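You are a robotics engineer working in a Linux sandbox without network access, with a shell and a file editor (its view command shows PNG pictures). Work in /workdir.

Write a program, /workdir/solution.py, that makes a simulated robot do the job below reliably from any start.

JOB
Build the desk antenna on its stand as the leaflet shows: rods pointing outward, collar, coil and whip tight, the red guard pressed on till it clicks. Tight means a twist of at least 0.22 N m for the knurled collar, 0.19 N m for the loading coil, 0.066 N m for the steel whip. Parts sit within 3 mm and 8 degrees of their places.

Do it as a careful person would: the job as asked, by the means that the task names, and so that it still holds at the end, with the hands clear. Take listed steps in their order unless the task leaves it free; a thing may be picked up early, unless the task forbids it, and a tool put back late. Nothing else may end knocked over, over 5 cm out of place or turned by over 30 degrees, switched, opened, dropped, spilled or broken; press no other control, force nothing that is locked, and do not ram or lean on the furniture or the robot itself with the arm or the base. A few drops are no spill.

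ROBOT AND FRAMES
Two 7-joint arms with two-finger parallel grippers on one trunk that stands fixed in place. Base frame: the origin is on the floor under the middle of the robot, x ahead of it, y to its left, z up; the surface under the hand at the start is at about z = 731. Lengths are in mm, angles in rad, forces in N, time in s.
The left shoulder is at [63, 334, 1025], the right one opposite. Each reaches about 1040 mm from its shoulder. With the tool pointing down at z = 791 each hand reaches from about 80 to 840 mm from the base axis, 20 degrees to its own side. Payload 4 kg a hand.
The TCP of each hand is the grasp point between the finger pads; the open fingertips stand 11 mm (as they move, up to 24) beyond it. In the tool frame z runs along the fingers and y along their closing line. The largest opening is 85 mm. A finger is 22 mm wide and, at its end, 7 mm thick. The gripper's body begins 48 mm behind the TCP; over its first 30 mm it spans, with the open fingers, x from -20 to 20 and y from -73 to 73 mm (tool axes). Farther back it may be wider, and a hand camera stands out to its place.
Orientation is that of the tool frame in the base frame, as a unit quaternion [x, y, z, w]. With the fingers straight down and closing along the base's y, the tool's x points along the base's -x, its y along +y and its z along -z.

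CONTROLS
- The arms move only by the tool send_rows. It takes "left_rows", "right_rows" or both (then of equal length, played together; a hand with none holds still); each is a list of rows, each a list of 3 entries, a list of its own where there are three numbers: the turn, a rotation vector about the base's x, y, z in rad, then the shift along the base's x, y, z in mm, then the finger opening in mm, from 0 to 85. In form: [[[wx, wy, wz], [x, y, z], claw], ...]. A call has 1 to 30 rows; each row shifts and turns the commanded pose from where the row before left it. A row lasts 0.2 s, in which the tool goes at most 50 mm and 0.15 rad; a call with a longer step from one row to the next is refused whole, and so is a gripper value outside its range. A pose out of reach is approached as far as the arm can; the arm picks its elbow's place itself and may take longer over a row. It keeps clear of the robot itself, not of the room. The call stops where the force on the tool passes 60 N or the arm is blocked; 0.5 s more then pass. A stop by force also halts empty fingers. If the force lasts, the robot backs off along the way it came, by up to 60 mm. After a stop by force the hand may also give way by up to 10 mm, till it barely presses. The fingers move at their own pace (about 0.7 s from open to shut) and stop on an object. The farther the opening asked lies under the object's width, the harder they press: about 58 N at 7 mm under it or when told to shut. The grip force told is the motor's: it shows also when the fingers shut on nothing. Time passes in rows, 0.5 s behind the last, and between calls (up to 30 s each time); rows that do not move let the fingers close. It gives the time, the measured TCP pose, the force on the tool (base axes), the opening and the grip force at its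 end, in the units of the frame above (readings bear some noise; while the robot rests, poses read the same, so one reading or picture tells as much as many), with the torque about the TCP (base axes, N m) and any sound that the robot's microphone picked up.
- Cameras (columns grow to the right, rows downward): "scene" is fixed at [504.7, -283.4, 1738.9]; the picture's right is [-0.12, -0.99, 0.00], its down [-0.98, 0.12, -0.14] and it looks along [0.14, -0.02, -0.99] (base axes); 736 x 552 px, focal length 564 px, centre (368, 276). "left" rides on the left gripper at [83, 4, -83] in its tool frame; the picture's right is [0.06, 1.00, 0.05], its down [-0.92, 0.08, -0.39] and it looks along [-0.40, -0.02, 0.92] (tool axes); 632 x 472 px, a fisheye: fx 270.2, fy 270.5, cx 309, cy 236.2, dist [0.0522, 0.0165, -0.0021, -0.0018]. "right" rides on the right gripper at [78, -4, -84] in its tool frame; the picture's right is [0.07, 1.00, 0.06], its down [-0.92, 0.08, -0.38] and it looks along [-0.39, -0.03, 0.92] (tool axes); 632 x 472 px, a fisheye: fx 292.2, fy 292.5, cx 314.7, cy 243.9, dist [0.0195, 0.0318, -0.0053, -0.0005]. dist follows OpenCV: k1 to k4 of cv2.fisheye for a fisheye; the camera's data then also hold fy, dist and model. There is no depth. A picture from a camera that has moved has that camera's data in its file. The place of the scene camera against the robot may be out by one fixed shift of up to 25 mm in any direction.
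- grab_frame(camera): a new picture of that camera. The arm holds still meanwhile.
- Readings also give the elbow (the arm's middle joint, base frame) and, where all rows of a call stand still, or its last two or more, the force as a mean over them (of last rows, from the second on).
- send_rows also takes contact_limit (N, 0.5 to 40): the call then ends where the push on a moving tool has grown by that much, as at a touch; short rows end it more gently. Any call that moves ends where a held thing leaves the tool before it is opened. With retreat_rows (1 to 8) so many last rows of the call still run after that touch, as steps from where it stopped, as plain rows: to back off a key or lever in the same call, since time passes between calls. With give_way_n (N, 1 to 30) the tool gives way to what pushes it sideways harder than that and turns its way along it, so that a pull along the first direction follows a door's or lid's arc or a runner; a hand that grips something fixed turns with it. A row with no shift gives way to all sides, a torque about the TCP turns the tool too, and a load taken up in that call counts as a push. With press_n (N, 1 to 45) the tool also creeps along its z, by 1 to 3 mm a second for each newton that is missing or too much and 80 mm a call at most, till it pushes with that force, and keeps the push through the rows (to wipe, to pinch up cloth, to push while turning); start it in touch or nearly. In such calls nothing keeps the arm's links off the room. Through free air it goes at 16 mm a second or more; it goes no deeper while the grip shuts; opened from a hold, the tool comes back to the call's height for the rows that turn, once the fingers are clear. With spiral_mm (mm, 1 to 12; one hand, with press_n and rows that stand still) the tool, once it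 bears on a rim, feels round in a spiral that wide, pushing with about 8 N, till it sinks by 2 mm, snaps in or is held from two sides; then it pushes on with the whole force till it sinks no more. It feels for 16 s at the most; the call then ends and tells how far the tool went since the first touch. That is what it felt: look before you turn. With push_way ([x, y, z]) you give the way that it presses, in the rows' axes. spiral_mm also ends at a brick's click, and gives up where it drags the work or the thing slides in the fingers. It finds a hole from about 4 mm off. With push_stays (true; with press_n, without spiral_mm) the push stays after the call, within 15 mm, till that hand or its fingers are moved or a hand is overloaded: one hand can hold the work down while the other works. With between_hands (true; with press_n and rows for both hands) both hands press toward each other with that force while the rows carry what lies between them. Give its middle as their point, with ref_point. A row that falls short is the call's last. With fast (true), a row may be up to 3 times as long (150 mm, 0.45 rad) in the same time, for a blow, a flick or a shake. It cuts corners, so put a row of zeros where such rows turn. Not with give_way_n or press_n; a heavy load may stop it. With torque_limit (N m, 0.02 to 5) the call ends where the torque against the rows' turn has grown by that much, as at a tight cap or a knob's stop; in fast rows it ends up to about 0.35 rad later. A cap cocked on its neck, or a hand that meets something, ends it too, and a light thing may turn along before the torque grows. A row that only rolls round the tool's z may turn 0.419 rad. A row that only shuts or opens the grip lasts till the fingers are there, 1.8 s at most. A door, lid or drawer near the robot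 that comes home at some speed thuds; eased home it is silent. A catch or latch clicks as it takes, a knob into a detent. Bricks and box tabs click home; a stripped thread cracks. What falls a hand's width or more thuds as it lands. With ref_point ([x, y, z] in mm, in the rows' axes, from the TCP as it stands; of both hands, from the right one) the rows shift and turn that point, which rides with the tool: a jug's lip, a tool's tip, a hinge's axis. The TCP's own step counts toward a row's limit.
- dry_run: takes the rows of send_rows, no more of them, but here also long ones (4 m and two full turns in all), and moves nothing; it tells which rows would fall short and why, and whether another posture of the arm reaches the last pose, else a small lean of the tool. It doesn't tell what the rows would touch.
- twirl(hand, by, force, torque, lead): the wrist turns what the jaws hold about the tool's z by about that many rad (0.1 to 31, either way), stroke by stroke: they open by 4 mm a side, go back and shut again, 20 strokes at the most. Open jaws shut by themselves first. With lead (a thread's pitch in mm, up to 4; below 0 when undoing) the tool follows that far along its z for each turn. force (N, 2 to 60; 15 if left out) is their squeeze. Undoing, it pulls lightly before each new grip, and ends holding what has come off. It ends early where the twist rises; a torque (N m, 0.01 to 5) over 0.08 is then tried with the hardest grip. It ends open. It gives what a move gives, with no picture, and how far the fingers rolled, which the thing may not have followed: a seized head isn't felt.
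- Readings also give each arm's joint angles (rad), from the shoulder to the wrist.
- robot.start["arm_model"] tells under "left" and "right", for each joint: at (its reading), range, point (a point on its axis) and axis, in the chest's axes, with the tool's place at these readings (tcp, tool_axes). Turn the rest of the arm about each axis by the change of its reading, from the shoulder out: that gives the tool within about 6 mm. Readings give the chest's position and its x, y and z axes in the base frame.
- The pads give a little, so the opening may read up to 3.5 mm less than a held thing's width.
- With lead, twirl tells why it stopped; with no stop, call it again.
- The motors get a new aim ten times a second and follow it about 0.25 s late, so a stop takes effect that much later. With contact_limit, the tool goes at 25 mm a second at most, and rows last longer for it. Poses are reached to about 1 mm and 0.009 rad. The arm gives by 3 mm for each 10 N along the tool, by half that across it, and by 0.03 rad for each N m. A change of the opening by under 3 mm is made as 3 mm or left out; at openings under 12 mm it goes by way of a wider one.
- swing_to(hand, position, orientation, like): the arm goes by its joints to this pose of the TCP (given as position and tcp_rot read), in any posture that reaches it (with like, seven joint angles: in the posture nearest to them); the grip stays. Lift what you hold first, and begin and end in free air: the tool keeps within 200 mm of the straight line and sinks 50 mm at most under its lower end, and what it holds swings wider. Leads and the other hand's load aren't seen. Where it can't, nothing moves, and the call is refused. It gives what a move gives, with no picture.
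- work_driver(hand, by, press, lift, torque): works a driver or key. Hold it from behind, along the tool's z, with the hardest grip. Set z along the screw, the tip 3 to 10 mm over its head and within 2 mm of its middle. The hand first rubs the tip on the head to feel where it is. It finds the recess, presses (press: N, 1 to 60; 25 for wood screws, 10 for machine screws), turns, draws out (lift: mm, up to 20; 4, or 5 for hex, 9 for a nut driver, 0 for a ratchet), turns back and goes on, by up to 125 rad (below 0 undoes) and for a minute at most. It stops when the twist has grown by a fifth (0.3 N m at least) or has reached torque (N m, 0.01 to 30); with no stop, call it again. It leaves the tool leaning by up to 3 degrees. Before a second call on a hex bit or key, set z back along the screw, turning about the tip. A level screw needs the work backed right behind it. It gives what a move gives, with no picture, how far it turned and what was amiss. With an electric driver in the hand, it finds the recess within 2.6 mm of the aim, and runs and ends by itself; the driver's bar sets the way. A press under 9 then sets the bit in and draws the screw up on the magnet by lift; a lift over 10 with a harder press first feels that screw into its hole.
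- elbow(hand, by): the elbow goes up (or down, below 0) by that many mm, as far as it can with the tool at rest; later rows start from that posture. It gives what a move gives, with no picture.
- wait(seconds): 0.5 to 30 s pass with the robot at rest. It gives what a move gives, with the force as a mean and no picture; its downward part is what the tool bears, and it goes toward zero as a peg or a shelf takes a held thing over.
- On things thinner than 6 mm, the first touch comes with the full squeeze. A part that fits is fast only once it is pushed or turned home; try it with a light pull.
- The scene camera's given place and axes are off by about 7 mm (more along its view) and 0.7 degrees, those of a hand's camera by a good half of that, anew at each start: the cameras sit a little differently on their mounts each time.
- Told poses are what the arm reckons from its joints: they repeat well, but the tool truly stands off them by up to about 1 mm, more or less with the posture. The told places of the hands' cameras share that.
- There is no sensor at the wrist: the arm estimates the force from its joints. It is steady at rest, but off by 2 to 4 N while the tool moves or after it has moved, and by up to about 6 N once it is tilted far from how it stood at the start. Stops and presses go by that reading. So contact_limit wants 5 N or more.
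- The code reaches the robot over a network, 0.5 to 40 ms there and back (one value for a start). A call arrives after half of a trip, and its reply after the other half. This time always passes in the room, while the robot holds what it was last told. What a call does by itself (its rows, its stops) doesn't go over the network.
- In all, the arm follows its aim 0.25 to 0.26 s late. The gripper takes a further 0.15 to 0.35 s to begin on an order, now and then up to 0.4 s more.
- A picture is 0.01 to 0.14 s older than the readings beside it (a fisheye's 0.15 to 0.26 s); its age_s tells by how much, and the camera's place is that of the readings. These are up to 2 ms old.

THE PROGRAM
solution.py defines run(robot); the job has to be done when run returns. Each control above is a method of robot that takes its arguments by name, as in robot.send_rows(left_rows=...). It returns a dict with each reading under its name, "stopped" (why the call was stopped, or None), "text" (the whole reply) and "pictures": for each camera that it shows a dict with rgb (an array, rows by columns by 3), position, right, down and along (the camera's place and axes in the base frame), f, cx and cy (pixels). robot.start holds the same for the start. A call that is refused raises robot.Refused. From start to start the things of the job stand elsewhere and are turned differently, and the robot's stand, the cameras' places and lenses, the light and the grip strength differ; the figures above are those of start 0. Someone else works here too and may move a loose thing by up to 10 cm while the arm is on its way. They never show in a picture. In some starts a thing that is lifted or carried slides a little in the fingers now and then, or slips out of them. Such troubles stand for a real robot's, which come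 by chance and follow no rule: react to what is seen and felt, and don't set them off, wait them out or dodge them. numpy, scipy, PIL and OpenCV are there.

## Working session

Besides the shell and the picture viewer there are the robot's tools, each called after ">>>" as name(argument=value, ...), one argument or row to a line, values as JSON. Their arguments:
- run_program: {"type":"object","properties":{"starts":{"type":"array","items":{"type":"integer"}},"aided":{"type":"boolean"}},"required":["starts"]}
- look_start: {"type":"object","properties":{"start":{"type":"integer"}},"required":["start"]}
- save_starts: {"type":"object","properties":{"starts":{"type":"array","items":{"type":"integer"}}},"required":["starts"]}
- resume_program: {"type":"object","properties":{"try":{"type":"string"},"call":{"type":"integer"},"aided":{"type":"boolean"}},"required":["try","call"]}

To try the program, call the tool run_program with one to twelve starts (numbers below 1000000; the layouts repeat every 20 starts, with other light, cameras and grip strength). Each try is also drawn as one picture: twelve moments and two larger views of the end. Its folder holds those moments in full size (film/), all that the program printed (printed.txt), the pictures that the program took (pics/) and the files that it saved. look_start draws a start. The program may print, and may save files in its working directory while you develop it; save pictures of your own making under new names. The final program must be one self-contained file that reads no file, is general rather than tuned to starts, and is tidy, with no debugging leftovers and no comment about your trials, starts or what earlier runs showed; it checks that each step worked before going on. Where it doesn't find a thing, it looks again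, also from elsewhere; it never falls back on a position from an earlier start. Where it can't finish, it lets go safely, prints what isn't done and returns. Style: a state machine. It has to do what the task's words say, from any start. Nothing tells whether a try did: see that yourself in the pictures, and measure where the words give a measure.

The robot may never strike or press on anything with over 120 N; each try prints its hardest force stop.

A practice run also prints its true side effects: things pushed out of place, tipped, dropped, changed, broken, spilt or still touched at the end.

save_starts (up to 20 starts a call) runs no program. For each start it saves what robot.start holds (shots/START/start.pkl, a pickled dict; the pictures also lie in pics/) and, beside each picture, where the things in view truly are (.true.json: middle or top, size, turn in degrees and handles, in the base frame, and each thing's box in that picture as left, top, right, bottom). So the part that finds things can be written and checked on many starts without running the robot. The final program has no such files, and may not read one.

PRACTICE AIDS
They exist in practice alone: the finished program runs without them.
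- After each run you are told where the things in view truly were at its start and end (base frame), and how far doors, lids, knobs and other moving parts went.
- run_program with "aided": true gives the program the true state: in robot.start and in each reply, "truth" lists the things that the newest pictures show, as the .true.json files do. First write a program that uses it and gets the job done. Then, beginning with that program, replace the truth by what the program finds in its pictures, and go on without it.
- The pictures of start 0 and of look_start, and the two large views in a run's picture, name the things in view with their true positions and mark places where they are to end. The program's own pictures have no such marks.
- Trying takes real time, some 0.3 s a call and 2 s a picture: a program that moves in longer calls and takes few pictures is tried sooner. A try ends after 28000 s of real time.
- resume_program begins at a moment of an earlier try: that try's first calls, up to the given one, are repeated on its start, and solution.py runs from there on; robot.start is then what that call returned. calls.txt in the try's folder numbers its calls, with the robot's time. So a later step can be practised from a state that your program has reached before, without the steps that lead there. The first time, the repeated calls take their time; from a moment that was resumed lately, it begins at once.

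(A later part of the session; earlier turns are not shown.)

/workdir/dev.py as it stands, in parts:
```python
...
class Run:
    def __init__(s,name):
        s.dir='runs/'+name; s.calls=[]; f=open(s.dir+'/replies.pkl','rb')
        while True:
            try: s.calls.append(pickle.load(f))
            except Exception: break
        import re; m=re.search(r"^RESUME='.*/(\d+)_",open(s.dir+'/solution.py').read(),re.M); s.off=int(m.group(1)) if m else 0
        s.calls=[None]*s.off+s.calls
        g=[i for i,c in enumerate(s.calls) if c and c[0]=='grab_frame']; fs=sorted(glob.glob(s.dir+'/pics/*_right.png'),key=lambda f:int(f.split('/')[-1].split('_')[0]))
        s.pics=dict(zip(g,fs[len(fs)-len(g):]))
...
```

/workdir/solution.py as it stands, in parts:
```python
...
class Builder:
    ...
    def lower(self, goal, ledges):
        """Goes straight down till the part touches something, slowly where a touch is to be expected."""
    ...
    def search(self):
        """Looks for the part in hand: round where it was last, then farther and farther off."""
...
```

```bash
cd /workdir && cat src/e_find.py; sed -n '/    def insert(self)/,/    def swing(self/p' src/i_job.py
```

```text
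# ---------------------------------------------------------------- finding things

def match(thing, views, share=0.6):
    """The pictures' mean agreement with a thing; near pictures count more."""
    scores = [(view.agreement(thing, share=share), length(view.camera.p - thing.pose.p) ** -2) for view in views]
    scores = [(score[0], weight) for score, weight in scores if score is not None]
    return sum(s * w for s, w in scores) / sum(w for _, w in scores) if scores else 0.0


def nearest_views(views, point, count):
    showing = [view for view in views if sample(view.clear, view.project(point[None]))[0]]
    return sorted(showing, key=lambda view: length(view.camera.p - point))[:count]


def ring_response(rgb, radius):
    x, y = np.meshgrid(*[np.arange(-radius - 3, radius + 4, dtype=np.float32)] * 2)
    ring = np.exp(-((np.hypot(x, y) - radius) / 1.2) ** 2) / (x * x + y * y + 1e-3) / (4 * math.pi * radius)
    grain = grain_of(rgb)
    return cv2.filter2D(grain[..., 0], -1, ring * (x * x - y * y)) + cv2.filter2D(grain[..., 1], -1, ring * 2 * x * y)


def blobs(kind, view, allowed, count):
    """Pixels where a blob of a kind's colour and size shows over an allowed place."""
    bench = view.bench
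    cell = kind.size * bench.scale / 7
    x, y = np.meshgrid(*(np.arange(low - 100, high + 100, cell, np.float32) for low, high in (BENCH_X, BENCH_Y)))
    points = np.dstack([x, y, np.full(x.shape, bench.table + kind.height * bench.scale)])
    steep = unit(view.camera.p - points)[..., 2] > 0.6
    if not steep.any():
        return np.zeros((0, 2))
    window = np.ix_(steep.any(1), steep.any(0))
    points = points[window]
    pixels = view.project(points)
    rgb, clear = sample(view.rgb, pixels), (sample(view.clear, pixels) * steep[window]).astype(np.float32)
    colour = likeness(kind.colour, rgb).astype(np.float32) * clear
    inner, outer = (cv2.GaussianBlur(colour, (0, 0), sigma) / (cv2.GaussianBlur(clear, (0, 0), sigma) + 1e-3)
                    for sigma in (4, 8))
    response = inner - outer if kind.colour in (*HUES, 'steel') else ring_response(rgb, 7) * inner
    peaks = (response == cv2.dilate(response, np.ones((9, 9)))) & (response > 0.04) & (clear > 0)
    peaks[peaks] = allowed(points[peaks])
    return pixels[peaks][np.argsort(-response[peaks])[:count]]


def resting(kind, up, yaw, bench):
    """The pose of a thing that lies at the base frame's axis with its side 'up' on top."""
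    R = turn(yaw * EZ) @ (turn(math.pi * EY) if up[2] < -0.9 else turn_onto(up, EZ))
    return Pose((bench.table - bench.scale * (kind.shape.hull @ R[2]).min()) * EZ, R)


def yaws(kind, up):
    if abs(up[2]) > 0.9 and kind.folds == 0:
        return [0.0]
    reach = np.linalg.norm(np.cross(kind.shape.hull - kind.height * EZ, up), axis=1).max()
    period = 2 * math.pi / (kind.folds if abs(up[2]) > 0.9 else 1)
    return np.linspace(0, period, 2 * math.ceil(period / min(0.3, 5 / reach) / 2), endpoint=False)


def guesses(kind, view, pixel, ups, height=0.0, count=2):
    """The resting poses that explain a blob best, on the table or higher up with their middle at a height."""
    bench, scored = view.bench, []
    spread = (5 + 0.2 * kind.size) * view.focal[0] / length(view.on_level(pixel, bench.table) - view.camera.p)
    shifts = np.dstack(np.meshgrid(*[np.linspace(-spread, spread, 11)] * 2)).reshape(-1, 2)
    for up in ups:
        for yaw in yaws(kind, up):
            pose = resting(kind, up, yaw, bench)
            middle = pose(kind.height * bench.scale * EZ)
            z = max(middle[2], height)
            scores = view.agreement(Thing(kind, pose.shifted(view.on_level(pixel, z) - middle)), shifts)
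            if scores is not None:
                place = view.on_level(pixel + shifts[scores.argmax()], z)
                scored.append((scores.max(), Thing(kind, pose.shifted(place - middle))))
    return sorted(scored, key=lambda pair: -pair[0])[:count]


def middle_of(thing, bench):
    return thing.pose(thing.kind.height * bench.scale * EZ)


def detect(kind, views, ups, allowed, count=5):
    """Things of a kind that rest on the table, with their matches, the best first."""
    bench, found = views[0].bench, []
    seeds = [(view, pixel, view.on_level(pixel, bench.table + kind.height * bench.scale))
             for view in views for pixel in blobs(kind, view, allowed, count)]
    tried = []
    for view, pixel, place in sorted(seeds, key=lambda seed: length(seed[2] - seed[0].camera.p)):
        if sum(length(place - other) < 4 + kind.size / 2 for other in tried) >= 2:
            continue
        near = nearest_views(views, place, 4)
        for score, thing in guesses(kind, view, pixel, ups):
            tried.append(place)
            if score > 0.15:
                fit(thing, near, ON_TABLE, (4, 2.5, 1.5))
                found.append((match(thing, near) * (1 if len(near) > 1 else 0.7), thing))
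    return distinct(found, bench)


def reversed_copy(thing, bench):
    """A lying thing turned end for end about the middle of its body."""
    return Thing(thing.kind, thing.pose.turned(turn(math.pi * thing.pose.R[:, 0]), middle_of(thing, bench)))


def outline_match(thing, views):
    """How well the red in the pictures fills the outline of a convex thing."""
    scores = []
    for view in views:
        outline = view.project(thing.pose(thing.kind.shape.hull * view.bench.scale))
        corner = outline.min(0) - 5
        columns, rows = (4 * (outline.max(0) + 5 - corner)).astype(int)
        inside = cv2.fillConvexPoly(np.zeros((rows, columns), np.uint8),
                                    cv2.convexHull(np.round(4 * (outline - corner)).astype(np.int32)), 1)
        rgb = sample(view.rgb, corner + np.dstack(np.meshgrid(np.arange(columns), np.arange(rows))) / 4)
        redness = (rgb[..., 0] - rgb[..., 1]) / (rgb[..., 0] + 20)
        scores.append(np.corrcoef(inside.ravel(), redness.ravel())[0, 1])
    return float(np.mean(scores))


def stud_match(thing, views):
    """How rough the picture that sees the coil most from its side is where the stud should be."""
    view = min(views, key=lambda view: abs(unit(view.eye(thing) - 48 * EZ)[2]))
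    stud = thing.pose(COIL.shape.skin[COIL.shape.skin[:, 2] > 47] * view.bench.scale)
    return float(np.linalg.norm(sample(view.grain, view.project(stud)), axis=1).mean()) + 2 * match(thing, views)


def boss_match(thing, views):
    """How well the pictures show the collar's top as flat, and a step on its underside."""
    score = match(thing, views)
    for view in views:
        facing = unit(view.eye(thing) - COLLAR.shape.middle)[2]
        face = Cone.ring(9, 1.2)[:, None] * np.linspace(7.5, 11, 8)[:, None] + (14 if facing > 0 else 1) * EZ
        shade = np.log(sample(view.rgb, view.project(thing.pose(face * view.bench.scale))).sum(2) + 1)
        if view.agreement(thing, share=0.85) is not None:
            score += facing ** 3 * (0.09 - np.ptp(ndimage.uniform_filter1d(shade, 5, 0, mode='wrap'), axis=1).mean())
    return score


def evidence(thing, views):
    """Like the match, but each further edge that shows counts for the thing."""
    return (match(thing, views) - SEEN) * sum(len(view.edges(thing)[0]) for view in views)


def fit_over_table(thing, views, freedoms, reaches=COARSE):
    """A fit that does not leave the thing sunk in the table."""
    bench = views[0].bench
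    sunk = bench.table - fit(thing, views, freedoms, reaches).pose(thing.kind.shape.hull * bench.scale)[:, 2].min()
    return fit(Thing(thing.kind, thing.pose.shifted(sunk * EZ)), views, ON_TABLE, FINE) if sunk > 2.5 else thing


def orient(thing, views, freedoms):
    """Fits a round part both ways round, and keeps the way that the pictures show."""
    both = [fit_over_table(one, views, freedoms) for one in (reversed_copy(thing, views[0].bench), thing)]
    judges = {HUB: evidence, COLLAR: boss_match}
    if abs(thing.pose.R[2, 2]) < 0.7:
        judges = {HUB: evidence, GUARD: outline_match, COIL: stud_match}
    thing.pose = max(both, key=lambda one: judges.get(one.kind, match)(one, views)).pose


def rests(kind):
    """The sides of a thing that may be on top."""
    if kind in (HUB, DISC, COLLAR, GUARD):
        return [EZ, EX, -EZ]
    return {FULL_HOLDER: [EZ], ROD: [EZ, EY, -EY, -EZ, EX]}.get(kind, [EZ, EX])


def detect_anywhere(kind, views, known):
    """Things of a kind in any pose, from blobs of the first picture that the others show too, but for known things."""
    view, bench, found = views[0], views[0].bench, []
    alike = [thing for thing in known if thing.kind.colour == kind.colour or {thing.kind, kind} < {SLEEVE, COIL, GUARD}]
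    pixels = [blobs(kind, one.without(alike), lambda points: points[:, 0] > 0, 6) for one in views]
    for pixel in pixels[0]:
        points = np.array([view.on_level(pixel, bench.table + height) for height in range(3, 220, 3)])
        misses = [np.linalg.norm(other.project(points)[:, None] - theirs, axis=2).min(1)
                  for other, theirs in zip(views[1:], pixels[1:]) if len(theirs)]
        support = sum(np.exp(-(miss / (3 + 0.3 * kind.size)) ** 2) for miss in misses) - (points[:, 2] - bench.table) / 700
        if support.max() < 0.3:
            continue
        point = points[support.argmax()]
        for score, thing in guesses(kind, view, pixel, rests(kind), point[2], 3):
            if score > 0.12:
                found.append((match(fit(thing, views, ANYHOW, (5, 3, 2)), views), thing))
    return [pair for pair in distinct(found + [(1.0, thing) for thing in alike], bench) if pair[1] not in alike]


def settle_pose(thing, views):
    """Finds a part's pose in close pictures, and returns the match."""
    bench, kind = views[0].bench, thing.kind
    middle = middle_of(thing, bench)
    options = [Thing(kind, thing.pose)]
    options += [one for view in views for _, one in guesses(kind, view, view.project(middle), rests(kind), middle[2])]
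    best = max((fit_over_table(one, views, ANYHOW, (10, 7, *COARSE[1:])) for one in options), key=lambda one: match(one, views))
    if kind not in (ROD, WHIP) and (len(rests(kind)) > 2 or best.pose.R[2, 2] < 0.7):
        orient(best, views, ANYHOW)
    if kind.folds == 0 and abs(best.pose.R[2, 2]) < 0.99:
        best.pose = best.pose * Pose(np.zeros(3), turn(bearing(best.pose.R[2]) * EZ))
    up = max([EX, EY, EZ, -EX, -EY, -EZ], key=lambda side: side @ best.pose.R[2])
    if angle_between(up, best.pose.R[2]) < 8 * DEG:
        flat = Thing(kind, best.pose.turned(turn_onto(best.pose.R @ up, EZ), middle_of(best, bench)))
        above = flat.pose(kind.shape.hull * bench.scale)[:, 2].min() - bench.table
        flat.pose = flat.pose.shifted(-above * (above < 3) * EZ)
        fit(flat, views, ON_TABLE if above < 3 else UPRIGHT, FINE)
        best = flat if match(flat, views) > 0.88 * match(best, views) else best
    thing.pose = best.pose
    return match(thing, views)


def find_stand(views):
    """The stand, with a first measure of the table's height and the kit's size; None if it is not there."""
    bench, best = views[0].bench, (0.8 * SEEN, None, Bench())
    seeds = [(length(view.on_level(pixel, bench.table) - view.camera.p), view.on_level(pixel, bench.table + STAND.height))
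             for view in views for pixel in blobs(STAND, view, lambda points: within_bench(points[:, 0], points[:, 1]), 2)]
    places = distinct([(-far, Thing(STAND, Pose(place - STAND.height * EZ))) for far, place in seeds], bench)
    for _, stand in places:
        vars(bench).update(vars(Bench()))
        near = nearest_views(views, stand.pose.p, 5)
        if len(near) > 1:
            calibrate(bench, [stand], near, (14, 10, 7, 4, 3), mount=False)
            if 0.85 < bench.scale < 1.15 and match(stand, near) > best[0]:
                best = match(stand, near), stand, copy.copy(bench)
    vars(bench).update(vars(best[2]))
    return best[1]


def square_up(stand, views):
    """Finds how the square on the post is turned."""
    near = nearest_views(views, stand.pose(84 * EZ), 8)
    options = [Thing(STAND, Pose(stand.pose.p, turn(yaw * DEG * EZ))) for yaw in range(0, 90, 6)]
    stand.pose = fit(max(options, key=lambda one: match(one, near)), near, ON_TABLE, (2, 1.5, 1.5)).pose


def distinct(found, bench):
    kept = []
    for score, thing in sorted(found, key=lambda pair: -pair[0]):
        if all(length(middle_of(thing, bench) - middle_of(other, bench)) > thing.kind.size for _, other in kept):
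            kept.append((score, thing))
    return kept

    def insert(self):
        """Lowers the part, and feels for the way where it catches. It may have slid some way down in the fingers."""
        arm, step = self.arm, self.step
        ledges = [self.nominal(height) for height in (*step.ledges, step.seat + 4)]
        last, stuck = np.inf, 0
        while stuck < 4:
            above = self.lower(self.target.p[2], ledges)
            caught = above > last - 1.5
            if caught:
                self.update_hold(arm.look())
                above = self.held_pose().p[2] - self.target.p[2]
            if above < max(step.travel * self.scale + 0.8, 2.0) + 7.0 * (caught and (stuck or not step.travel) > 0):
                self.above = np.clip(above, 0, step.turns * step.pitch + 1)
                return State.STEADY if step.pitch else State.RELEASE
            if caught:
                stuck += 1
                if step.kind is HUB and stuck % 2:
                    self.wiggle(4 * stuck * DEG)
                else:
                    arm.stay(3, press_n=9, spiral_mm=2 + stuck, push_way=[0, 0, -1])
            last = above
        raise Trouble('the part does not go down into its place')

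    def wiggle(self, angle):
        """Turns the part to and fro under a light push till it sinks."""
        height = self.held_pose().p[2]
        for by in (angle, -angle, -angle, angle):
            tool, part = self.arm.tool, self.held_pose()
            self.arm.follow([tool.turned(turn(by * i / 6 * EZ), part.p) for i in range(1, 7)], press_n=6, push_way=[0, 0, -1])
            if self.held_pose().p[2] < height - 2:
                return

    def swing(self, angle, drop=0.0, **options):
```

```bash
cd /workdir && cat > unused.py <<'E'
import ast,re,collections
s=open('solution.py').read(); t=ast.parse(s)
words=collections.Counter(re.findall(r'[A-Za-z_]\w*',s))
states=re.search(r"State = Enum\('State', (.*?)\)",s,re.S).group(1).replace("'",' ').lower().split()
for n in ast.walk(t):
    names=[]
    if isinstance(n,(ast.FunctionDef,ast.ClassDef)): names=[n.name]
    if isinstance(n,ast.Name) and isinstance(n.ctx,ast.Store): names=[n.id]
    if isinstance(n,ast.Attribute) and isinstance(n.ctx,ast.Store): names=[n.attr]
    if isinstance(n,ast.alias): names=[n.asname or n.name]
    for x in names:
        if words[x]<2 and x not in states and not x.startswith('_'): print('unused',x,n.lineno)
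    if isinstance(n,ast.FunctionDef):
        used={m.id for m in ast.walk(n) if isinstance(m,ast.Name) and isinstance(m.ctx,ast.Load)}
        for a in [a.arg for a in n.args.args]+[m.id for m in ast.walk(n) if isinstance(m,ast.Name) and isinstance(m.ctx,ast.Store)]:
            if a not in used and a not in('self','_'): print('local',n.name,a)
print(max(map(len,s.splitlines())),len(s.splitlines()))
print([l for l in s.splitlines() if re.search(r'open\(|truth|pickle|start \d|run \d|trial',l)])
E
python3 unused.py; cp -r src src_032
```

```text
local outlines eye
local outlines step
136 2424
[]
```

>>> run_program(
  starts=[140,142,144,145,146,148,151,153,155,157,158,159],
)

```text
start 140: the program ran to its end; ended at 1403 s after 877 calls; force stops 0; side effects: none; picture: runs/032_start140/film.png
truly, at the start (base frame, mm): antenna stand middle [607.0, -20.0, 817.0], turned 160.0 degrees; copper sleeve middle [654.0, -210.0, 759.0], turned 145.0 degrees; cross hub middle [564.0, -226.0, 741.0], turned -71.0 degrees; radial rod middle [721.0, -549.0, 746.0], turned 38.0 degrees; radial rod middle [801.0, -219.0, 745.0], turned 40.0 degrees; radial rod middle [568.0, -477.0, 745.0], turned -113.0 degrees; radial rod middle [840.0, -332.0, 745.0], turned -11.0 degrees; clamp disc middle [585.0, -338.0, 739.0], turned -58.0 degrees; insulator middle [680.0, -300.0, 741.0], turned -42.0 degrees; knurled collar middle [593.0, -138.0, 739.0], turned 111.0 degrees; loading coil middle [800.0, -422.0, 745.0], turned 120.0 degrees; steel whip middle [850.0, -550.0, 786.0], turned 113.0 degrees; tip guard middle [499.0, -486.0, 739.0], turned 145.0 degrees; training pack middle [647.0, 110.0, 773.0], turned -73.0 degrees; power supply middle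 [565.0, 244.0, 748.0], turned -55.0 degrees; training pack middle [690.0, 123.0, 773.0], turned -73.0 degrees
truly, at the end (base frame, mm): antenna stand middle [606.0, -17.0, 817.0], turned 159.0 degrees; copper sleeve middle [607.0, -18.0, 782.0], turned 33.0 degrees; cross hub middle [607.0, -18.0, 821.0], turned 159.0 degrees; radial rod middle [672.0, -44.0, 830.0], turned -21.0 degrees; radial rod middle [633.0, 48.0, 830.0], turned 68.0 degrees; radial rod middle [581.0, -84.0, 830.0], turned -112.0 degrees; radial rod middle [541.0, 8.0, 830.0], turned 159.0 degrees; clamp disc middle [606.0, -18.0, 851.0], turned -35.0 degrees; insulator middle [606.0, -17.0, 883.0], turned -37.0 degrees; knurled collar middle [606.0, -17.0, 866.0], turned -158.0 degrees; loading coil middle [606.0, -17.0, 919.0], turned -147.0 degrees; steel whip middle [606.0, -17.0, 987.0], turned 79.0 degrees; tip guard middle [606.0, -17.0, 1034.0], turned -23.0 degrees; radial holder middle [745.0, -501.0, 741.0], turned -75.0 degrees; power supply middle [565.0, 244.0, 748.0], turned -55.0 degrees; capacitor middle [676.0, 260.0, 750.0], turned -46.0 degrees
sleeve: in place
hub: in place
rod: in place
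rod: in place
rod: in place
rod: in place
rod: in place
rod: in place
rod: in place
disc: in place
collar: twisted with 0.61 +- 0.07 N m
collar: in place
insulator: in place
coil: twisted with 0.86 +- 0.11 N m
coil: in place
whip: twisted with 0.23 +- 0.04 N m
whip: in place
guard, check: the part does not show in its place
guard: in place
The antenna is built.

start 142: the program ran to its end; ended at 1335 s after 902 calls; force stops 0; side effects: none; picture: runs/032_start142/film.png
truly, at the start (base frame, mm): antenna stand middle [497.0, -319.0, 806.0], turned 178.0 degrees; copper sleeve middle [466.0, -523.0, 755.0], turned 121.0 degrees; cross hub middle [782.0, -212.0, 739.0], turned -100.0 degrees; radial rod middle [604.0, -500.0, 742.0], turned -171.0 degrees; radial rod middle [743.0, -574.0, 742.0], turned -87.0 degrees; radial rod middle [650.0, -596.0, 742.0], turned 46.0 degrees; radial rod middle [744.0, -337.0, 742.0], turned -139.0 degrees; clamp disc middle [449.0, -93.0, 737.0], turned -161.0 degrees; insulator middle [777.0, -31.0, 739.0], turned -16.0 degrees; knurled collar middle [554.0, -122.0, 737.0], turned -38.0 degrees; loading coil middle [483.0, -189.0, 742.0], turned 50.0 degrees; steel whip middle [812.0, -543.0, 779.0], turned 62.0 degrees; tip guard middle [698.0, -533.0, 737.0], turned 86.0 degrees; radial holder middle [524.0, -556.0, 739.0], turned -93.0 degrees; training pack middle [597.0, 91.0, 773.0], turned -112.0 degrees; training pack middle [640.0, 74.0, 773.0], turned -112.0 degrees
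truly, at the end (base frame, mm): antenna stand middle [495.0, -314.0, 806.0], turned -179.0 degrees; copper sleeve middle [496.0, -314.0, 775.0], turned -42.0 degrees; cross hub middle [496.0, -314.0, 810.0], turned -1.0 degrees; radial rod middle [433.0, -313.0, 818.0], turned 179.0 degrees; radial rod middle [559.0, -316.0, 818.0], turned -2.0 degrees; radial rod middle [494.0, -377.0, 817.0], turned -91.0 degrees; radial rod middle [497.0, -251.0, 818.0], turned 88.0 degrees; clamp disc middle [496.0, -314.0, 836.0], turned 29.0 degrees; insulator middle [496.0, -314.0, 865.0], turned -5.0 degrees; knurled collar middle [495.0, -314.0, 849.0], turned 51.0 degrees; loading coil middle [495.0, -314.0, 897.0], turned -115.0 degrees; steel whip middle [495.0, -315.0, 957.0], turned -127.0 degrees; tip guard middle [495.0, -315.0, 999.0], turned -104.0 degrees; radial holder middle [524.0, -556.0, 739.0], turned -93.0 degrees; cooling fan middle [602.0, 299.0, 750.0], turned -124.0 degrees; power supply middle [469.0, 228.0, 748.0], turned -85.0 degrees
sleeve: in place
hub: in place
rod: in place
rod: in place
rod: in place
rod: in place
rod: in place
rod: in place
rod: in place
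disc: in place
collar: twisted with 0.70 +- 0.08 N m
collar: in place
insulator: in place
coil: twisted with 0.47 +- 0.07 N m
coil: in place
whip: twisted with 0.36 +- 0.08 N m
whip: in place
guard: in place
The antenna is built.

start 144: the program ran to its end; ended at 1408 s after 926 calls; force stops 0; side effects: none; picture: runs/032_start144/film.png
truly, at the start (base frame, mm): antenna stand middle [740.0, -297.0, 811.0], turned 104.0 degrees; copper sleeve middle [641.0, -142.0, 756.0], turned 176.0 degrees; cross hub middle [485.0, -155.0, 738.0], turned -79.0 degrees; radial rod middle [589.0, -302.0, 742.0], turned 107.0 degrees; radial rod middle [702.0, -219.0, 742.0], turned -168.0 degrees; radial rod middle [399.0, -432.0, 742.0], turned -154.0 degrees; radial rod middle [467.0, -331.0, 742.0], turned 106.0 degrees; clamp disc middle [759.0, -83.0, 736.0], turned -117.0 degrees; insulator middle [852.0, -408.0, 738.0], turned -72.0 degrees; knurled collar middle [550.0, -182.0, 736.0], turned -36.0 degrees; loading coil middle [645.0, 35.0, 742.0], turned 161.0 degrees; steel whip middle [707.0, -605.0, 782.0], turned -87.0 degrees; tip guard middle [762.0, -443.0, 736.0], turned 123.0 degrees; training pack middle [560.0, 117.0, 774.0], turned -73.0 degrees; radial holder middle [659.0, -492.0, 739.0], turned -123.0 degrees; training pack middle [607.0, 131.0, 774.0], turned -73.0 degrees
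truly, at the end (base frame, mm): antenna stand middle [737.0, -295.0, 811.0], turned 103.0 degrees; copper sleeve middle [737.0, -295.0, 778.0], turned -67.0 degrees; cross hub middle [737.0, -295.0, 816.0], turned -77.0 degrees; radial rod middle [722.0, -229.0, 824.0], turned 103.0 degrees; radial rod middle [670.0, -310.0, 824.0], turned -168.0 degrees; radial rod middle [751.0, -362.0, 824.0], turned -78.0 degrees; radial rod middle [803.0, -281.0, 824.0], turned 13.0 degrees; clamp disc middle [736.0, -295.0, 844.0], turned -60.0 degrees; insulator middle [737.0, -295.0, 875.0], turned 143.0 degrees; knurled collar middle [737.0, -295.0, 858.0], turned -67.0 degrees; loading coil middle [737.0, -295.0, 910.0], turned 113.0 degrees; steel whip middle [737.0, -295.0, 975.0], turned 166.0 degrees; tip guard middle [737.0, -295.0, 1021.0], turned -134.0 degrees; radial holder middle [659.0, -492.0, 739.0], turned -123.0 degrees; whip holder middle [707.0, -605.0, 738.0], turned -86.0 degrees; power supply middle [522.0, 263.0, 746.0], turned -59.0 degrees
sleeve: in place
hub: in place
rod: in place
rod: in place
rod: in place
rod: in place
disc: in place
collar: twisted with 0.57 +- 0.07 N m
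collar: in place
insulator: in place
coil: twisted with 0.45 +- 0.08 N m
coil: in place
whip: twisted with 0.14 +- 0.02 N m
whip: in place
guard: in place
The antenna is built.

start 145: the program ran to its end; ended at 1165 s after 727 calls; force stops 0; side effects: none; picture: runs/032_start145/film.png
truly, at the start (base frame, mm): antenna stand middle [674.0, -459.0, 816.0], turned -34.0 degrees; copper sleeve middle [537.0, -391.0, 765.0], turned -16.0 degrees; cross hub middle [674.0, -252.0, 749.0], turned 88.0 degrees; radial rod middle [549.0, -236.0, 752.0], turned 7.0 degrees; radial rod middle [459.0, -459.0, 752.0], turned -131.0 degrees; radial rod middle [673.0, -712.0, 752.0], turned 175.0 degrees; radial rod middle [335.0, -704.0, 752.0], turned -134.0 degrees; clamp disc middle [417.0, -140.0, 747.0], turned 98.0 degrees; insulator middle [743.0, -157.0, 749.0], turned 169.0 degrees; knurled collar middle [536.0, -162.0, 747.0], turned 165.0 degrees; loading coil middle [738.0, -336.0, 752.0], turned -85.0 degrees; steel whip middle [741.0, -593.0, 789.0], turned -31.0 degrees; tip guard middle [528.0, -324.0, 747.0], turned 82.0 degrees; training pack middle [594.0, -39.0, 784.0], turned -75.0 degrees; power supply middle [504.0, 129.0, 757.0], turned -50.0 degrees; training pack middle [640.0, -27.0, 784.0], turned -75.0 degrees
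truly, at the end (base frame, mm): antenna stand middle [670.0, -456.0, 816.0], turned -32.0 degrees; copper sleeve middle [670.0, -456.0, 785.0], turned -18.0 degrees; cross hub middle [670.0, -456.0, 820.0], turned 57.0 degrees; radial rod middle [705.0, -404.0, 827.0], turned 57.0 degrees; radial rod middle [618.0, -422.0, 827.0], turned 147.0 degrees; radial rod middle [723.0, -491.0, 828.0], turned -33.0 degrees; radial rod middle [635.0, -509.0, 827.0], turned -123.0 degrees; clamp disc middle [670.0, -456.0, 846.0], turned -11.0 degrees; insulator middle [670.0, -456.0, 874.0], turned 57.0 degrees; knurled collar middle [670.0, -456.0, 859.0], turned -71.0 degrees; loading coil middle [670.0, -456.0, 907.0], turned -107.0 degrees; steel whip middle [670.0, -456.0, 967.0], turned 177.0 degrees; tip guard middle [670.0, -455.0, 1009.0], turned 128.0 degrees; radial holder middle [506.0, -628.0, 749.0], turned -83.0 degrees; whip holder middle [741.0, -593.0, 749.0], turned -68.0 degrees; cooling fan middle [644.0, 207.0, 760.0], turned -121.0 degrees
sleeve: in place
hub: in place
rod: in place
rod: in place
rod: in place
rod: in place
rod: in place
rod: in place
rod: in place
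disc: in place
collar: twisted with 0.73 +- 0.08 N m
collar: in place
insulator: in place
coil: twisted with 0.46 +- 0.08 N m
coil: in place
whip: twisted with 0.40 +- 0.08 N m
whip: in place
guard: in place
The antenna is built.

start 146: the program ran to its end; ended at 1365 s after 871 calls; force stops 0; side effects: none; picture: runs/032_start146/film.png
truly, at the start (base frame, mm): antenna stand middle [562.0, -307.0, 820.0], turned -26.0 degrees; copper sleeve middle [644.0, 29.0, 767.0], turned -30.0 degrees; cross hub middle [434.0, -276.0, 751.0], turned 89.0 degrees; radial rod middle [669.0, -410.0, 754.0], turned -86.0 degrees; radial rod middle [492.0, -412.0, 754.0], turned 180.0 degrees; radial rod middle [713.0, -405.0, 754.0], turned -77.0 degrees; radial rod middle [617.0, -568.0, 754.0], turned 129.0 degrees; clamp disc middle [665.0, -128.0, 749.0], turned -152.0 degrees; insulator middle [556.0, -160.0, 751.0], turned -165.0 degrees; knurled collar middle [375.0, -116.0, 749.0], turned -48.0 degrees; loading coil middle [701.0, -267.0, 754.0], turned -168.0 degrees; steel whip middle [744.0, -552.0, 792.0], turned -51.0 degrees; tip guard middle [438.0, -470.0, 749.0], turned -168.0 degrees; training pack middle [527.0, 18.0, 783.0], turned -44.0 degrees; radial holder middle [540.0, -528.0, 751.0], turned -84.0 degrees; training pack middle [558.0, 49.0, 783.0], turned -44.0 degrees
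truly, at the end (base frame, mm): antenna stand middle [561.0, -304.0, 820.0], turned -25.0 degrees; copper sleeve middle [562.0, -304.0, 788.0], turned -25.0 degrees; cross hub middle [561.0, -304.0, 824.0], turned 64.0 degrees; radial rod middle [620.0, -332.0, 832.0], turned -26.0 degrees; radial rod middle [590.0, -245.0, 832.0], turned 64.0 degrees; radial rod middle [534.0, -362.0, 831.0], turned -116.0 degrees; radial rod middle [503.0, -276.0, 832.0], turned 154.0 degrees; clamp disc middle [562.0, -305.0, 851.0], turned 46.0 degrees; insulator middle [562.0, -304.0, 880.0], turned 46.0 degrees; knurled collar middle [561.0, -304.0, 864.0], turned 42.0 degrees; loading coil middle [561.0, -304.0, 913.0], turned 115.0 degrees; steel whip middle [561.0, -304.0, 975.0], turned 141.0 degrees; tip guard middle [561.0, -304.0, 1018.0], turned -116.0 degrees; radial holder middle [540.0, -528.0, 751.0], turned -84.0 degrees; cooling fan middle [540.0, 298.0, 761.0], turned -87.0 degrees; power supply middle [440.0, 249.0, 760.0], turned -75.0 degrees
sleeve: in place
hub: in place
rod: in place
rod: in place
rod: in place
rod: in place
disc: in place
collar: twisted with 0.62 +- 0.08 N m
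collar: in place
insulator: in place
coil: twisted with 0.66 +- 0.11 N m
coil: in place
whip: twisted with 0.63 +- 0.11 N m
whip: in place
guard: in place
The antenna is built.

start 148: the program ran to its end; ended at 1304 s after 821 calls; force stops 0; side effects: none; picture: runs/032_start148/film.png
truly, at the start (base frame, mm): antenna stand middle [710.0, -550.0, 817.0], turned -93.0 degrees; copper sleeve middle [662.0, -346.0, 766.0], turned -50.0 degrees; cross hub middle [695.0, -183.0, 751.0], turned 132.0 degrees; radial rod middle [516.0, -692.0, 754.0], turned -110.0 degrees; radial rod middle [578.0, -453.0, 754.0], turned -90.0 degrees; radial rod middle [354.0, -603.0, 754.0], turned -137.0 degrees; radial rod middle [449.0, -383.0, 754.0], turned -119.0 degrees; clamp disc middle [495.0, -216.0, 749.0], turned -109.0 degrees; insulator middle [576.0, -363.0, 751.0], turned 5.0 degrees; knurled collar middle [530.0, -153.0, 749.0], turned -155.0 degrees; loading coil middle [511.0, -387.0, 754.0], turned 90.0 degrees; steel whip middle [689.0, -729.0, 791.0], turned -61.0 degrees; tip guard middle [685.0, -427.0, 749.0], turned -84.0 degrees; training pack middle [642.0, -92.0, 785.0], turned -59.0 degrees; power supply middle [536.0, 155.0, 760.0], turned -91.0 degrees; training pack middle [681.0, -68.0, 785.0], turned -59.0 degrees
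truly, at the end (base frame, mm): antenna stand middle [618.0, -420.0, 817.0], turned -99.0 degrees; copper sleeve middle [618.0, -420.0, 787.0], turned -40.0 degrees; cross hub middle [618.0, -420.0, 821.0], turned 171.0 degrees; radial rod middle [608.0, -481.0, 828.0], turned -99.0 degrees; radial rod middle [679.0, -429.0, 828.0], turned -9.0 degrees; radial rod middle [628.0, -358.0, 828.0], turned 80.0 degrees; radial rod middle [557.0, -409.0, 829.0], turned 171.0 degrees; clamp disc middle [618.0, -419.0, 847.0], turned 109.0 degrees; insulator middle [619.0, -419.0, 875.0], turned -121.0 degrees; knurled collar middle [618.0, -420.0, 860.0], turned -6.0 degrees; loading coil middle [618.0, -420.0, 907.0], turned 116.0 degrees; steel whip middle [619.0, -420.0, 966.0], turned 81.0 degrees; tip guard middle [619.0, -420.0, 1007.0], turned -123.0 degrees; radial holder middle [468.0, -634.0, 751.0], turned -94.0 degrees; whip holder middle [689.0, -729.0, 751.0], turned -87.0 degrees; power supply middle [536.0, 155.0, 760.0], turned -91.0 degrees
sleeve: in place
hub: in place
rod: in place
rod: in place
rod: in place
rod, pick: the rod is no longer where it was
rod: in place
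rod: in place
rod: in place
rod: in place
disc: in place
collar: twisted with 0.62 +- 0.08 N m
collar: in place
insulator: in place
coil: twisted with 0.54 +- 0.08 N m
coil: in place
whip: twisted with 0.34 +- 0.08 N m
whip: in place
guard: in place
The antenna is built.

start 151: the program ran to its end; ended at 1564 s after 1045 calls; force stops 0; side effects: none; picture: runs/032_start151/film.png
truly, at the start (base frame, mm): antenna stand middle [679.0, -483.0, 827.0], turned 177.0 degrees; copper sleeve middle [494.0, -519.0, 769.0], turned -102.0 degrees; cross hub middle [624.0, -173.0, 751.0], turned -154.0 degrees; radial rod middle [498.0, -280.0, 755.0], turned 76.0 degrees; radial rod middle [343.0, -717.0, 755.0], turned -92.0 degrees; radial rod middle [299.0, -566.0, 755.0], turned 176.0 degrees; radial rod middle [651.0, -686.0, 755.0], turned -115.0 degrees; clamp disc middle [682.0, -307.0, 748.0], turned -73.0 degrees; insulator middle [573.0, -297.0, 751.0], turned 156.0 degrees; knurled collar middle [722.0, -379.0, 748.0], turned -34.0 degrees; loading coil middle [603.0, -384.0, 755.0], turned -2.0 degrees; steel whip middle [576.0, -754.0, 797.0], turned -151.0 degrees; tip guard middle [729.0, -655.0, 748.0], turned 2.0 degrees; training pack middle [628.0, -14.0, 782.0], turned -111.0 degrees; training pack middle [669.0, -29.0, 782.0], turned -111.0 degrees; training pack middle [710.0, -45.0, 782.0], turned -111.0 degrees
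truly, at the end (base frame, mm): 
sleeve: in place
hub: in place
rod: in place
rod: in place
rod: in place
rod: in place
disc: in place
collar: twisted with 0.34 +- 0.03 N m
collar: in place
insulator: in place
coil, carry: the part slipped out of the fingers
coil, pick: the coil is no longer where it was
coil: twisted with 0.45 +- 0.07 N m
coil: in place
whip: twisted with 0.20 +- 0.04 N m
whip: in place
guard, carry: the part slipped out of the fingers
guard: in place
The antenna is built.

start 153: the program ran to its end; ended at 1277 s after 815 calls; force stops 0; side effects: none; picture: runs/032_start153/film.png
truly, at the start (base frame, mm): antenna stand middle [482.0, -269.0, 815.0], turned 68.0 degrees; copper sleeve middle [626.0, -388.0, 762.0], turned 159.0 degrees; cross hub middle [687.0, -527.0, 746.0], turned -47.0 degrees; radial rod middle [466.0, -545.0, 750.0], turned 163.0 degrees; radial rod middle [507.0, -460.0, 750.0], turned 96.0 degrees; radial rod middle [497.0, -620.0, 750.0], turned -7.0 degrees; radial rod middle [520.0, -781.0, 750.0], turned 75.0 degrees; clamp disc middle [706.0, -456.0, 744.0], turned 76.0 degrees; insulator middle [623.0, -220.0, 746.0], turned 39.0 degrees; knurled collar middle [629.0, -159.0, 744.0], turned -158.0 degrees; loading coil middle [761.0, -328.0, 750.0], turned -84.0 degrees; steel whip middle [658.0, -748.0, 787.0], turned -124.0 degrees; tip guard middle [315.0, -497.0, 744.0], turned -65.0 degrees; training pack middle [636.0, -29.0, 780.0], turned -116.0 degrees; training pack middle [677.0, -49.0, 780.0], turned -116.0 degrees; power supply middle [614.0, 121.0, 754.0], turned -84.0 degrees
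truly, at the end (base frame, mm): antenna stand middle [481.0, -268.0, 815.0], turned 68.0 degrees; copper sleeve middle [481.0, -268.0, 783.0], turned 154.0 degrees; cross hub middle [481.0, -267.0, 819.0], turned 67.0 degrees; radial rod middle [505.0, -208.0, 827.0], turned 67.0 degrees; radial rod middle [540.0, -292.0, 826.0], turned -23.0 degrees; radial rod middle [455.0, -326.0, 827.0], turned -113.0 degrees; radial rod middle [422.0, -242.0, 827.0], turned 157.0 degrees; clamp disc middle [480.0, -267.0, 846.0], turned 97.0 degrees; insulator middle [480.0, -268.0, 874.0], turned -90.0 degrees; knurled collar middle [481.0, -268.0, 859.0], turned -36.0 degrees; loading coil middle [481.0, -268.0, 908.0], turned -35.0 degrees; steel whip middle [481.0, -268.0, 969.0], turned 15.0 degrees; tip guard middle [481.0, -268.0, 1012.0], turned -35.0 degrees; radial holder middle [626.0, -632.0, 747.0], turned -156.0 degrees
sleeve: in place
hub: in place
rod: in place
rod: in place
rod: in place
rod: in place
disc: in place
collar: twisted with 0.72 +- 0.08 N m
collar: in place
insulator: in place
coil: twisted with 0.58 +- 0.11 N m
coil: in place
whip: twisted with 0.27 +- 0.06 N m
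whip: in place
guard, check: the part does not show in its place
guard: in place
The antenna is built.

start 155: the program ran to its end; ended at 1543 s after 968 calls; force stops 0; side effects: none; picture: runs/032_start155/film.png
truly, at the start (base frame, mm): antenna stand middle [676.0, -398.0, 823.0], turned -87.0 degrees; copper sleeve middle [695.0, -274.0, 767.0], turned 162.0 degrees; cross hub middle [606.0, -185.0, 749.0], turned 121.0 degrees; radial rod middle [373.0, -367.0, 754.0], turned 156.0 degrees; radial rod middle [570.0, -421.0, 754.0], turned -96.0 degrees; radial rod middle [765.0, -553.0, 754.0], turned 22.0 degrees; radial rod middle [575.0, -506.0, 754.0], turned -172.0 degrees; clamp disc middle [837.0, -408.0, 747.0], turned -91.0 degrees; insulator middle [707.0, -125.0, 749.0], turned 3.0 degrees; knurled collar middle [781.0, -336.0, 747.0], turned -2.0 degrees; loading coil middle [708.0, -222.0, 754.0], turned -143.0 degrees; steel whip middle [783.0, -723.0, 794.0], turned 99.0 degrees; tip guard middle [493.0, -533.0, 747.0], turned -53.0 degrees; training pack middle [692.0, 16.0, 785.0], turned -79.0 degrees; capacitor middle [637.0, 80.0, 757.0], turned -46.0 degrees; training pack middle [739.0, 25.0, 785.0], turned -79.0 degrees
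truly, at the end (base frame, mm): antenna stand middle [674.0, -394.0, 823.0], turned -89.0 degrees; copper sleeve middle [675.0, -393.0, 790.0], turned -89.0 degrees; cross hub middle [674.0, -393.0, 828.0], turned -90.0 degrees; radial rod middle [675.0, -325.0, 836.0], turned 89.0 degrees; radial rod middle [743.0, -394.0, 836.0], turned -1.0 degrees; radial rod middle [674.0, -462.0, 836.0], turned -91.0 degrees; radial rod middle [606.0, -393.0, 836.0], turned 179.0 degrees; clamp disc middle [674.0, -394.0, 856.0], turned -61.0 degrees; insulator middle [675.0, -394.0, 887.0], turned -120.0 degrees; knurled collar middle [674.0, -394.0, 871.0], turned -97.0 degrees; loading coil middle [674.0, -394.0, 923.0], turned 25.0 degrees; steel whip middle [674.0, -394.0, 989.0], turned 19.0 degrees; tip guard middle [674.0, -394.0, 1035.0], turned 120.0 degrees; radial holder middle [582.0, -652.0, 750.0], turned -67.0 degrees; power supply middle [533.0, 159.0, 757.0], turned -118.0 degrees; whip holder middle [783.0, -723.0, 749.0], turned -111.0 degrees
sleeve: in place
hub: in place
rod: in place
rod: in place
rod: in place
rod: in place
rod: in place
rod: in place
rod: in place
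disc: in place
collar: twisted with 0.70 +- 0.08 N m
collar: in place
insulator: in place
coil, carry: the part slipped out of the fingers
coil: twisted with 0.73 +- 0.11 N m
coil: in place
whip: twisted with 0.45 +- 0.11 N m
whip: in place
guard: in place
The antenna is built.

start 157: the program ran to its end; ended at 1409 s after 912 calls; force stops 0; side effects: none; picture: runs/032_start157/film.png
truly, at the start (base frame, mm): antenna stand middle [667.0, -349.0, 822.0], turned 146.0 degrees; copper sleeve middle [530.0, -193.0, 768.0], turned 116.0 degrees; cross hub middle [529.0, -350.0, 752.0], turned -88.0 degrees; radial rod middle [336.0, -323.0, 755.0], turned 160.0 degrees; radial rod middle [436.0, -401.0, 755.0], turned -77.0 degrees; radial rod middle [575.0, -496.0, 748.0], turned 108.0 degrees; radial rod middle [336.0, -625.0, 755.0], turned -132.0 degrees; clamp disc middle [505.0, -112.0, 750.0], turned -38.0 degrees; insulator middle [663.0, -117.0, 752.0], turned -66.0 degrees; knurled collar middle [794.0, -132.0, 750.0], turned 62.0 degrees; loading coil middle [715.0, -198.0, 755.0], turned -177.0 degrees; steel whip middle [594.0, -650.0, 794.0], turned -129.0 degrees; tip guard middle [697.0, -580.0, 750.0], turned 51.0 degrees; training pack middle [587.0, -33.0, 788.0], turned -32.0 degrees; training pack middle [613.0, 8.0, 788.0], turned -32.0 degrees; training pack middle [639.0, 50.0, 788.0], turned -32.0 degrees
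truly, at the end (base frame, mm): antenna stand middle [666.0, -344.0, 822.0], turned 146.0 degrees; copper sleeve middle [665.0, -343.0, 790.0], turned -84.0 degrees; cross hub middle [666.0, -345.0, 826.0], turned 56.0 degrees; radial rod middle [630.0, -399.0, 834.0], turned -124.0 degrees; radial rod middle [703.0, -291.0, 834.0], turned 56.0 degrees; radial rod middle [717.0, -380.0, 848.0], turned -34.0 degrees; radial rod middle [612.0, -308.0, 837.0], turned 145.0 degrees; clamp disc middle [666.0, -344.0, 857.0], turned -170.0 degrees; insulator middle [666.0, -344.0, 886.0], turned -21.0 degrees; knurled collar middle [666.0, -344.0, 871.0], turned 69.0 degrees; loading coil middle [666.0, -344.0, 920.0], turned -26.0 degrees; steel whip middle [666.0, -344.0, 982.0], turned -16.0 degrees; tip guard middle [666.0, -344.0, 1026.0], turned 133.0 degrees; radial holder middle [530.0, -589.0, 752.0], turned -159.0 degrees; whip holder middle [594.0, -650.0, 752.0], turned -95.0 degrees; power supply middle [467.0, 222.0, 759.0], turned -63.0 degrees
sleeve: in place
hub: in place
rod, pick: the rod is no longer where it was
rod: in place
rod: in place
rod: in place
rod, pick: the fingers shut to 0 mm instead of 14
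rod, pick: the fingers shut to 0 mm instead of 14
rod, pick: the fingers shut to 0 mm instead of 14
rod: in place
rod: in place
rod: in place
rod: in place
disc: in place
collar: twisted with 0.36 +- 0.03 N m
collar: in place
insulator: in place
coil: twisted with 0.41 +- 0.06 N m
coil: in place
whip: twisted with 0.31 +- 0.07 N m
whip: in place
guard: in place
The antenna is built.

start 158: the program ran to its end; ended at 1687 s after 5533 calls; force stops 0; side effects: none; picture: runs/032_start158/film.png
truly, at the start (base frame, mm): antenna stand middle [733.0, -341.0, 828.0], turned -115.0 degrees; copper sleeve middle [443.0, -452.0, 772.0], turned 43.0 degrees; cross hub middle [455.0, -361.0, 754.0], turned 156.0 degrees; radial rod middle [528.0, -705.0, 758.0], turned 179.0 degrees; radial rod middle [577.0, -448.0, 758.0], turned 42.0 degrees; radial rod middle [731.0, -558.0, 758.0], turned 176.0 degrees; radial rod middle [554.0, -563.0, 759.0], turned 51.0 degrees; clamp disc middle [781.0, -189.0, 752.0], turned 141.0 degrees; insulator middle [571.0, -354.0, 754.0], turned -87.0 degrees; knurled collar middle [652.0, -596.0, 752.0], turned 145.0 degrees; loading coil middle [503.0, -65.0, 758.0], turned -154.0 degrees; steel whip middle [728.0, -656.0, 799.0], turned -121.0 degrees; tip guard middle [592.0, -246.0, 752.0], turned -99.0 degrees; radial holder middle [550.0, -578.0, 754.0], turned -56.0 degrees; training pack middle [646.0, -9.0, 791.0], turned -121.0 degrees; training pack middle [688.0, -34.0, 791.0], turned -121.0 degrees
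truly, at the end (base frame, mm): antenna stand middle [731.0, -335.0, 828.0], turned -115.0 degrees; copper sleeve middle [732.0, -335.0, 794.0], turned -162.0 degrees; cross hub middle [731.0, -335.0, 833.0], turned 64.0 degrees; radial rod middle [700.0, -397.0, 841.0], turned -116.0 degrees; radial rod middle [669.0, -304.0, 841.0], turned 153.0 degrees; radial rod middle [761.0, -273.0, 841.0], turned 64.0 degrees; radial rod middle [793.0, -366.0, 841.0], turned -26.0 degrees; clamp disc middle [730.0, -335.0, 862.0], turned -156.0 degrees; insulator middle [731.0, -335.0, 893.0], turned -166.0 degrees; knurled collar middle [731.0, -335.0, 876.0], turned -12.0 degrees; loading coil middle [731.0, -335.0, 929.0], turned -122.0 degrees; steel whip middle [731.0, -335.0, 995.0], turned -57.0 degrees; tip guard middle [731.0, -335.0, 1041.0], turned 162.0 degrees; radial holder middle [550.0, -578.0, 754.0], turned -56.0 degrees; whip holder middle [728.0, -656.0, 754.0], turned -123.0 degrees; leaflet middle [911.0, -555.0, 871.0], turned -99.0 degrees
sleeve: in place
hub: in place
rod: in place
rod: in place
rod: in place
rod: in place
rod: in place
rod: in place
disc: in place
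collar: twisted with 0.28 +- 0.03 N m
collar: in place
insulator, pick: the part slipped out of the fingers
insulator: in place
coil, set_down: the part slipped out of the fingers
coil, set_down: the part slipped out of the fingers
coil: twisted with 0.46 +- 0.08 N m
coil: in place
whip: twisted with 0.46 +- 0.11 N m
whip: in place
guard: in place
The antenna is built.

start 159: the program ran to its end; ended at 1253 s after 779 calls; force stops 0; side effects: none; picture: runs/032_start159/film.png
truly, at the start (base frame, mm): antenna stand middle [701.0, -430.0, 819.0], turned -148.0 degrees; copper sleeve middle [445.0, -571.0, 765.0], turned 126.0 degrees; cross hub middle [473.0, -150.0, 747.0], turned 110.0 degrees; radial rod middle [392.0, -384.0, 751.0], turned -170.0 degrees; radial rod middle [704.0, -225.0, 751.0], turned 72.0 degrees; radial rod middle [587.0, -815.0, 751.0], turned -121.0 degrees; radial rod middle [535.0, -460.0, 751.0], turned 40.0 degrees; clamp disc middle [585.0, -197.0, 745.0], turned -162.0 degrees; insulator middle [600.0, -353.0, 747.0], turned 128.0 degrees; knurled collar middle [807.0, -208.0, 745.0], turned 84.0 degrees; loading coil middle [861.0, -167.0, 751.0], turned 52.0 degrees; steel whip middle [624.0, -585.0, 791.0], turned -87.0 degrees; tip guard middle [632.0, -717.0, 745.0], turned -66.0 degrees; training pack middle [615.0, -1.0, 780.0], turned -111.0 degrees; training pack middle [657.0, -17.0, 780.0], turned -111.0 degrees; training pack middle [699.0, -32.0, 780.0], turned -111.0 degrees
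truly, at the end (base frame, mm): antenna stand middle [696.0, -426.0, 819.0], turned -148.0 degrees; copper sleeve middle [697.0, -425.0, 787.0], turned -69.0 degrees; cross hub middle [696.0, -425.0, 824.0], turned -60.0 degrees; radial rod middle [730.0, -483.0, 832.0], turned -60.0 degrees; radial rod middle [663.0, -367.0, 832.0], turned 120.0 degrees; radial rod middle [754.0, -390.0, 832.0], turned 31.0 degrees; radial rod middle [638.0, -458.0, 832.0], turned -150.0 degrees; clamp disc middle [697.0, -425.0, 852.0], turned 93.0 degrees; insulator middle [697.0, -425.0, 882.0], turned 125.0 degrees; knurled collar middle [696.0, -426.0, 866.0], turned 158.0 degrees; loading coil middle [696.0, -426.0, 916.0], turned 119.0 degrees; steel whip middle [697.0, -426.0, 980.0], turned 108.0 degrees; tip guard middle [697.0, -426.0, 1026.0], turned -134.0 degrees; radial holder middle [545.0, -641.0, 748.0], turned -86.0 degrees; whip holder middle [624.0, -585.0, 747.0], turned -72.0 degrees
sleeve: in place
hub: in place
rod: in place
rod: in place
rod: in place
rod: in place
disc: in place
collar: twisted with 0.95 +- 0.11 N m
collar: in place
insulator: in place
coil: twisted with 0.61 +- 0.11 N m
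coil: in place
whip: twisted with 0.28 +- 0.05 N m
whip: in place
guard: in place
The antenna is built.
```

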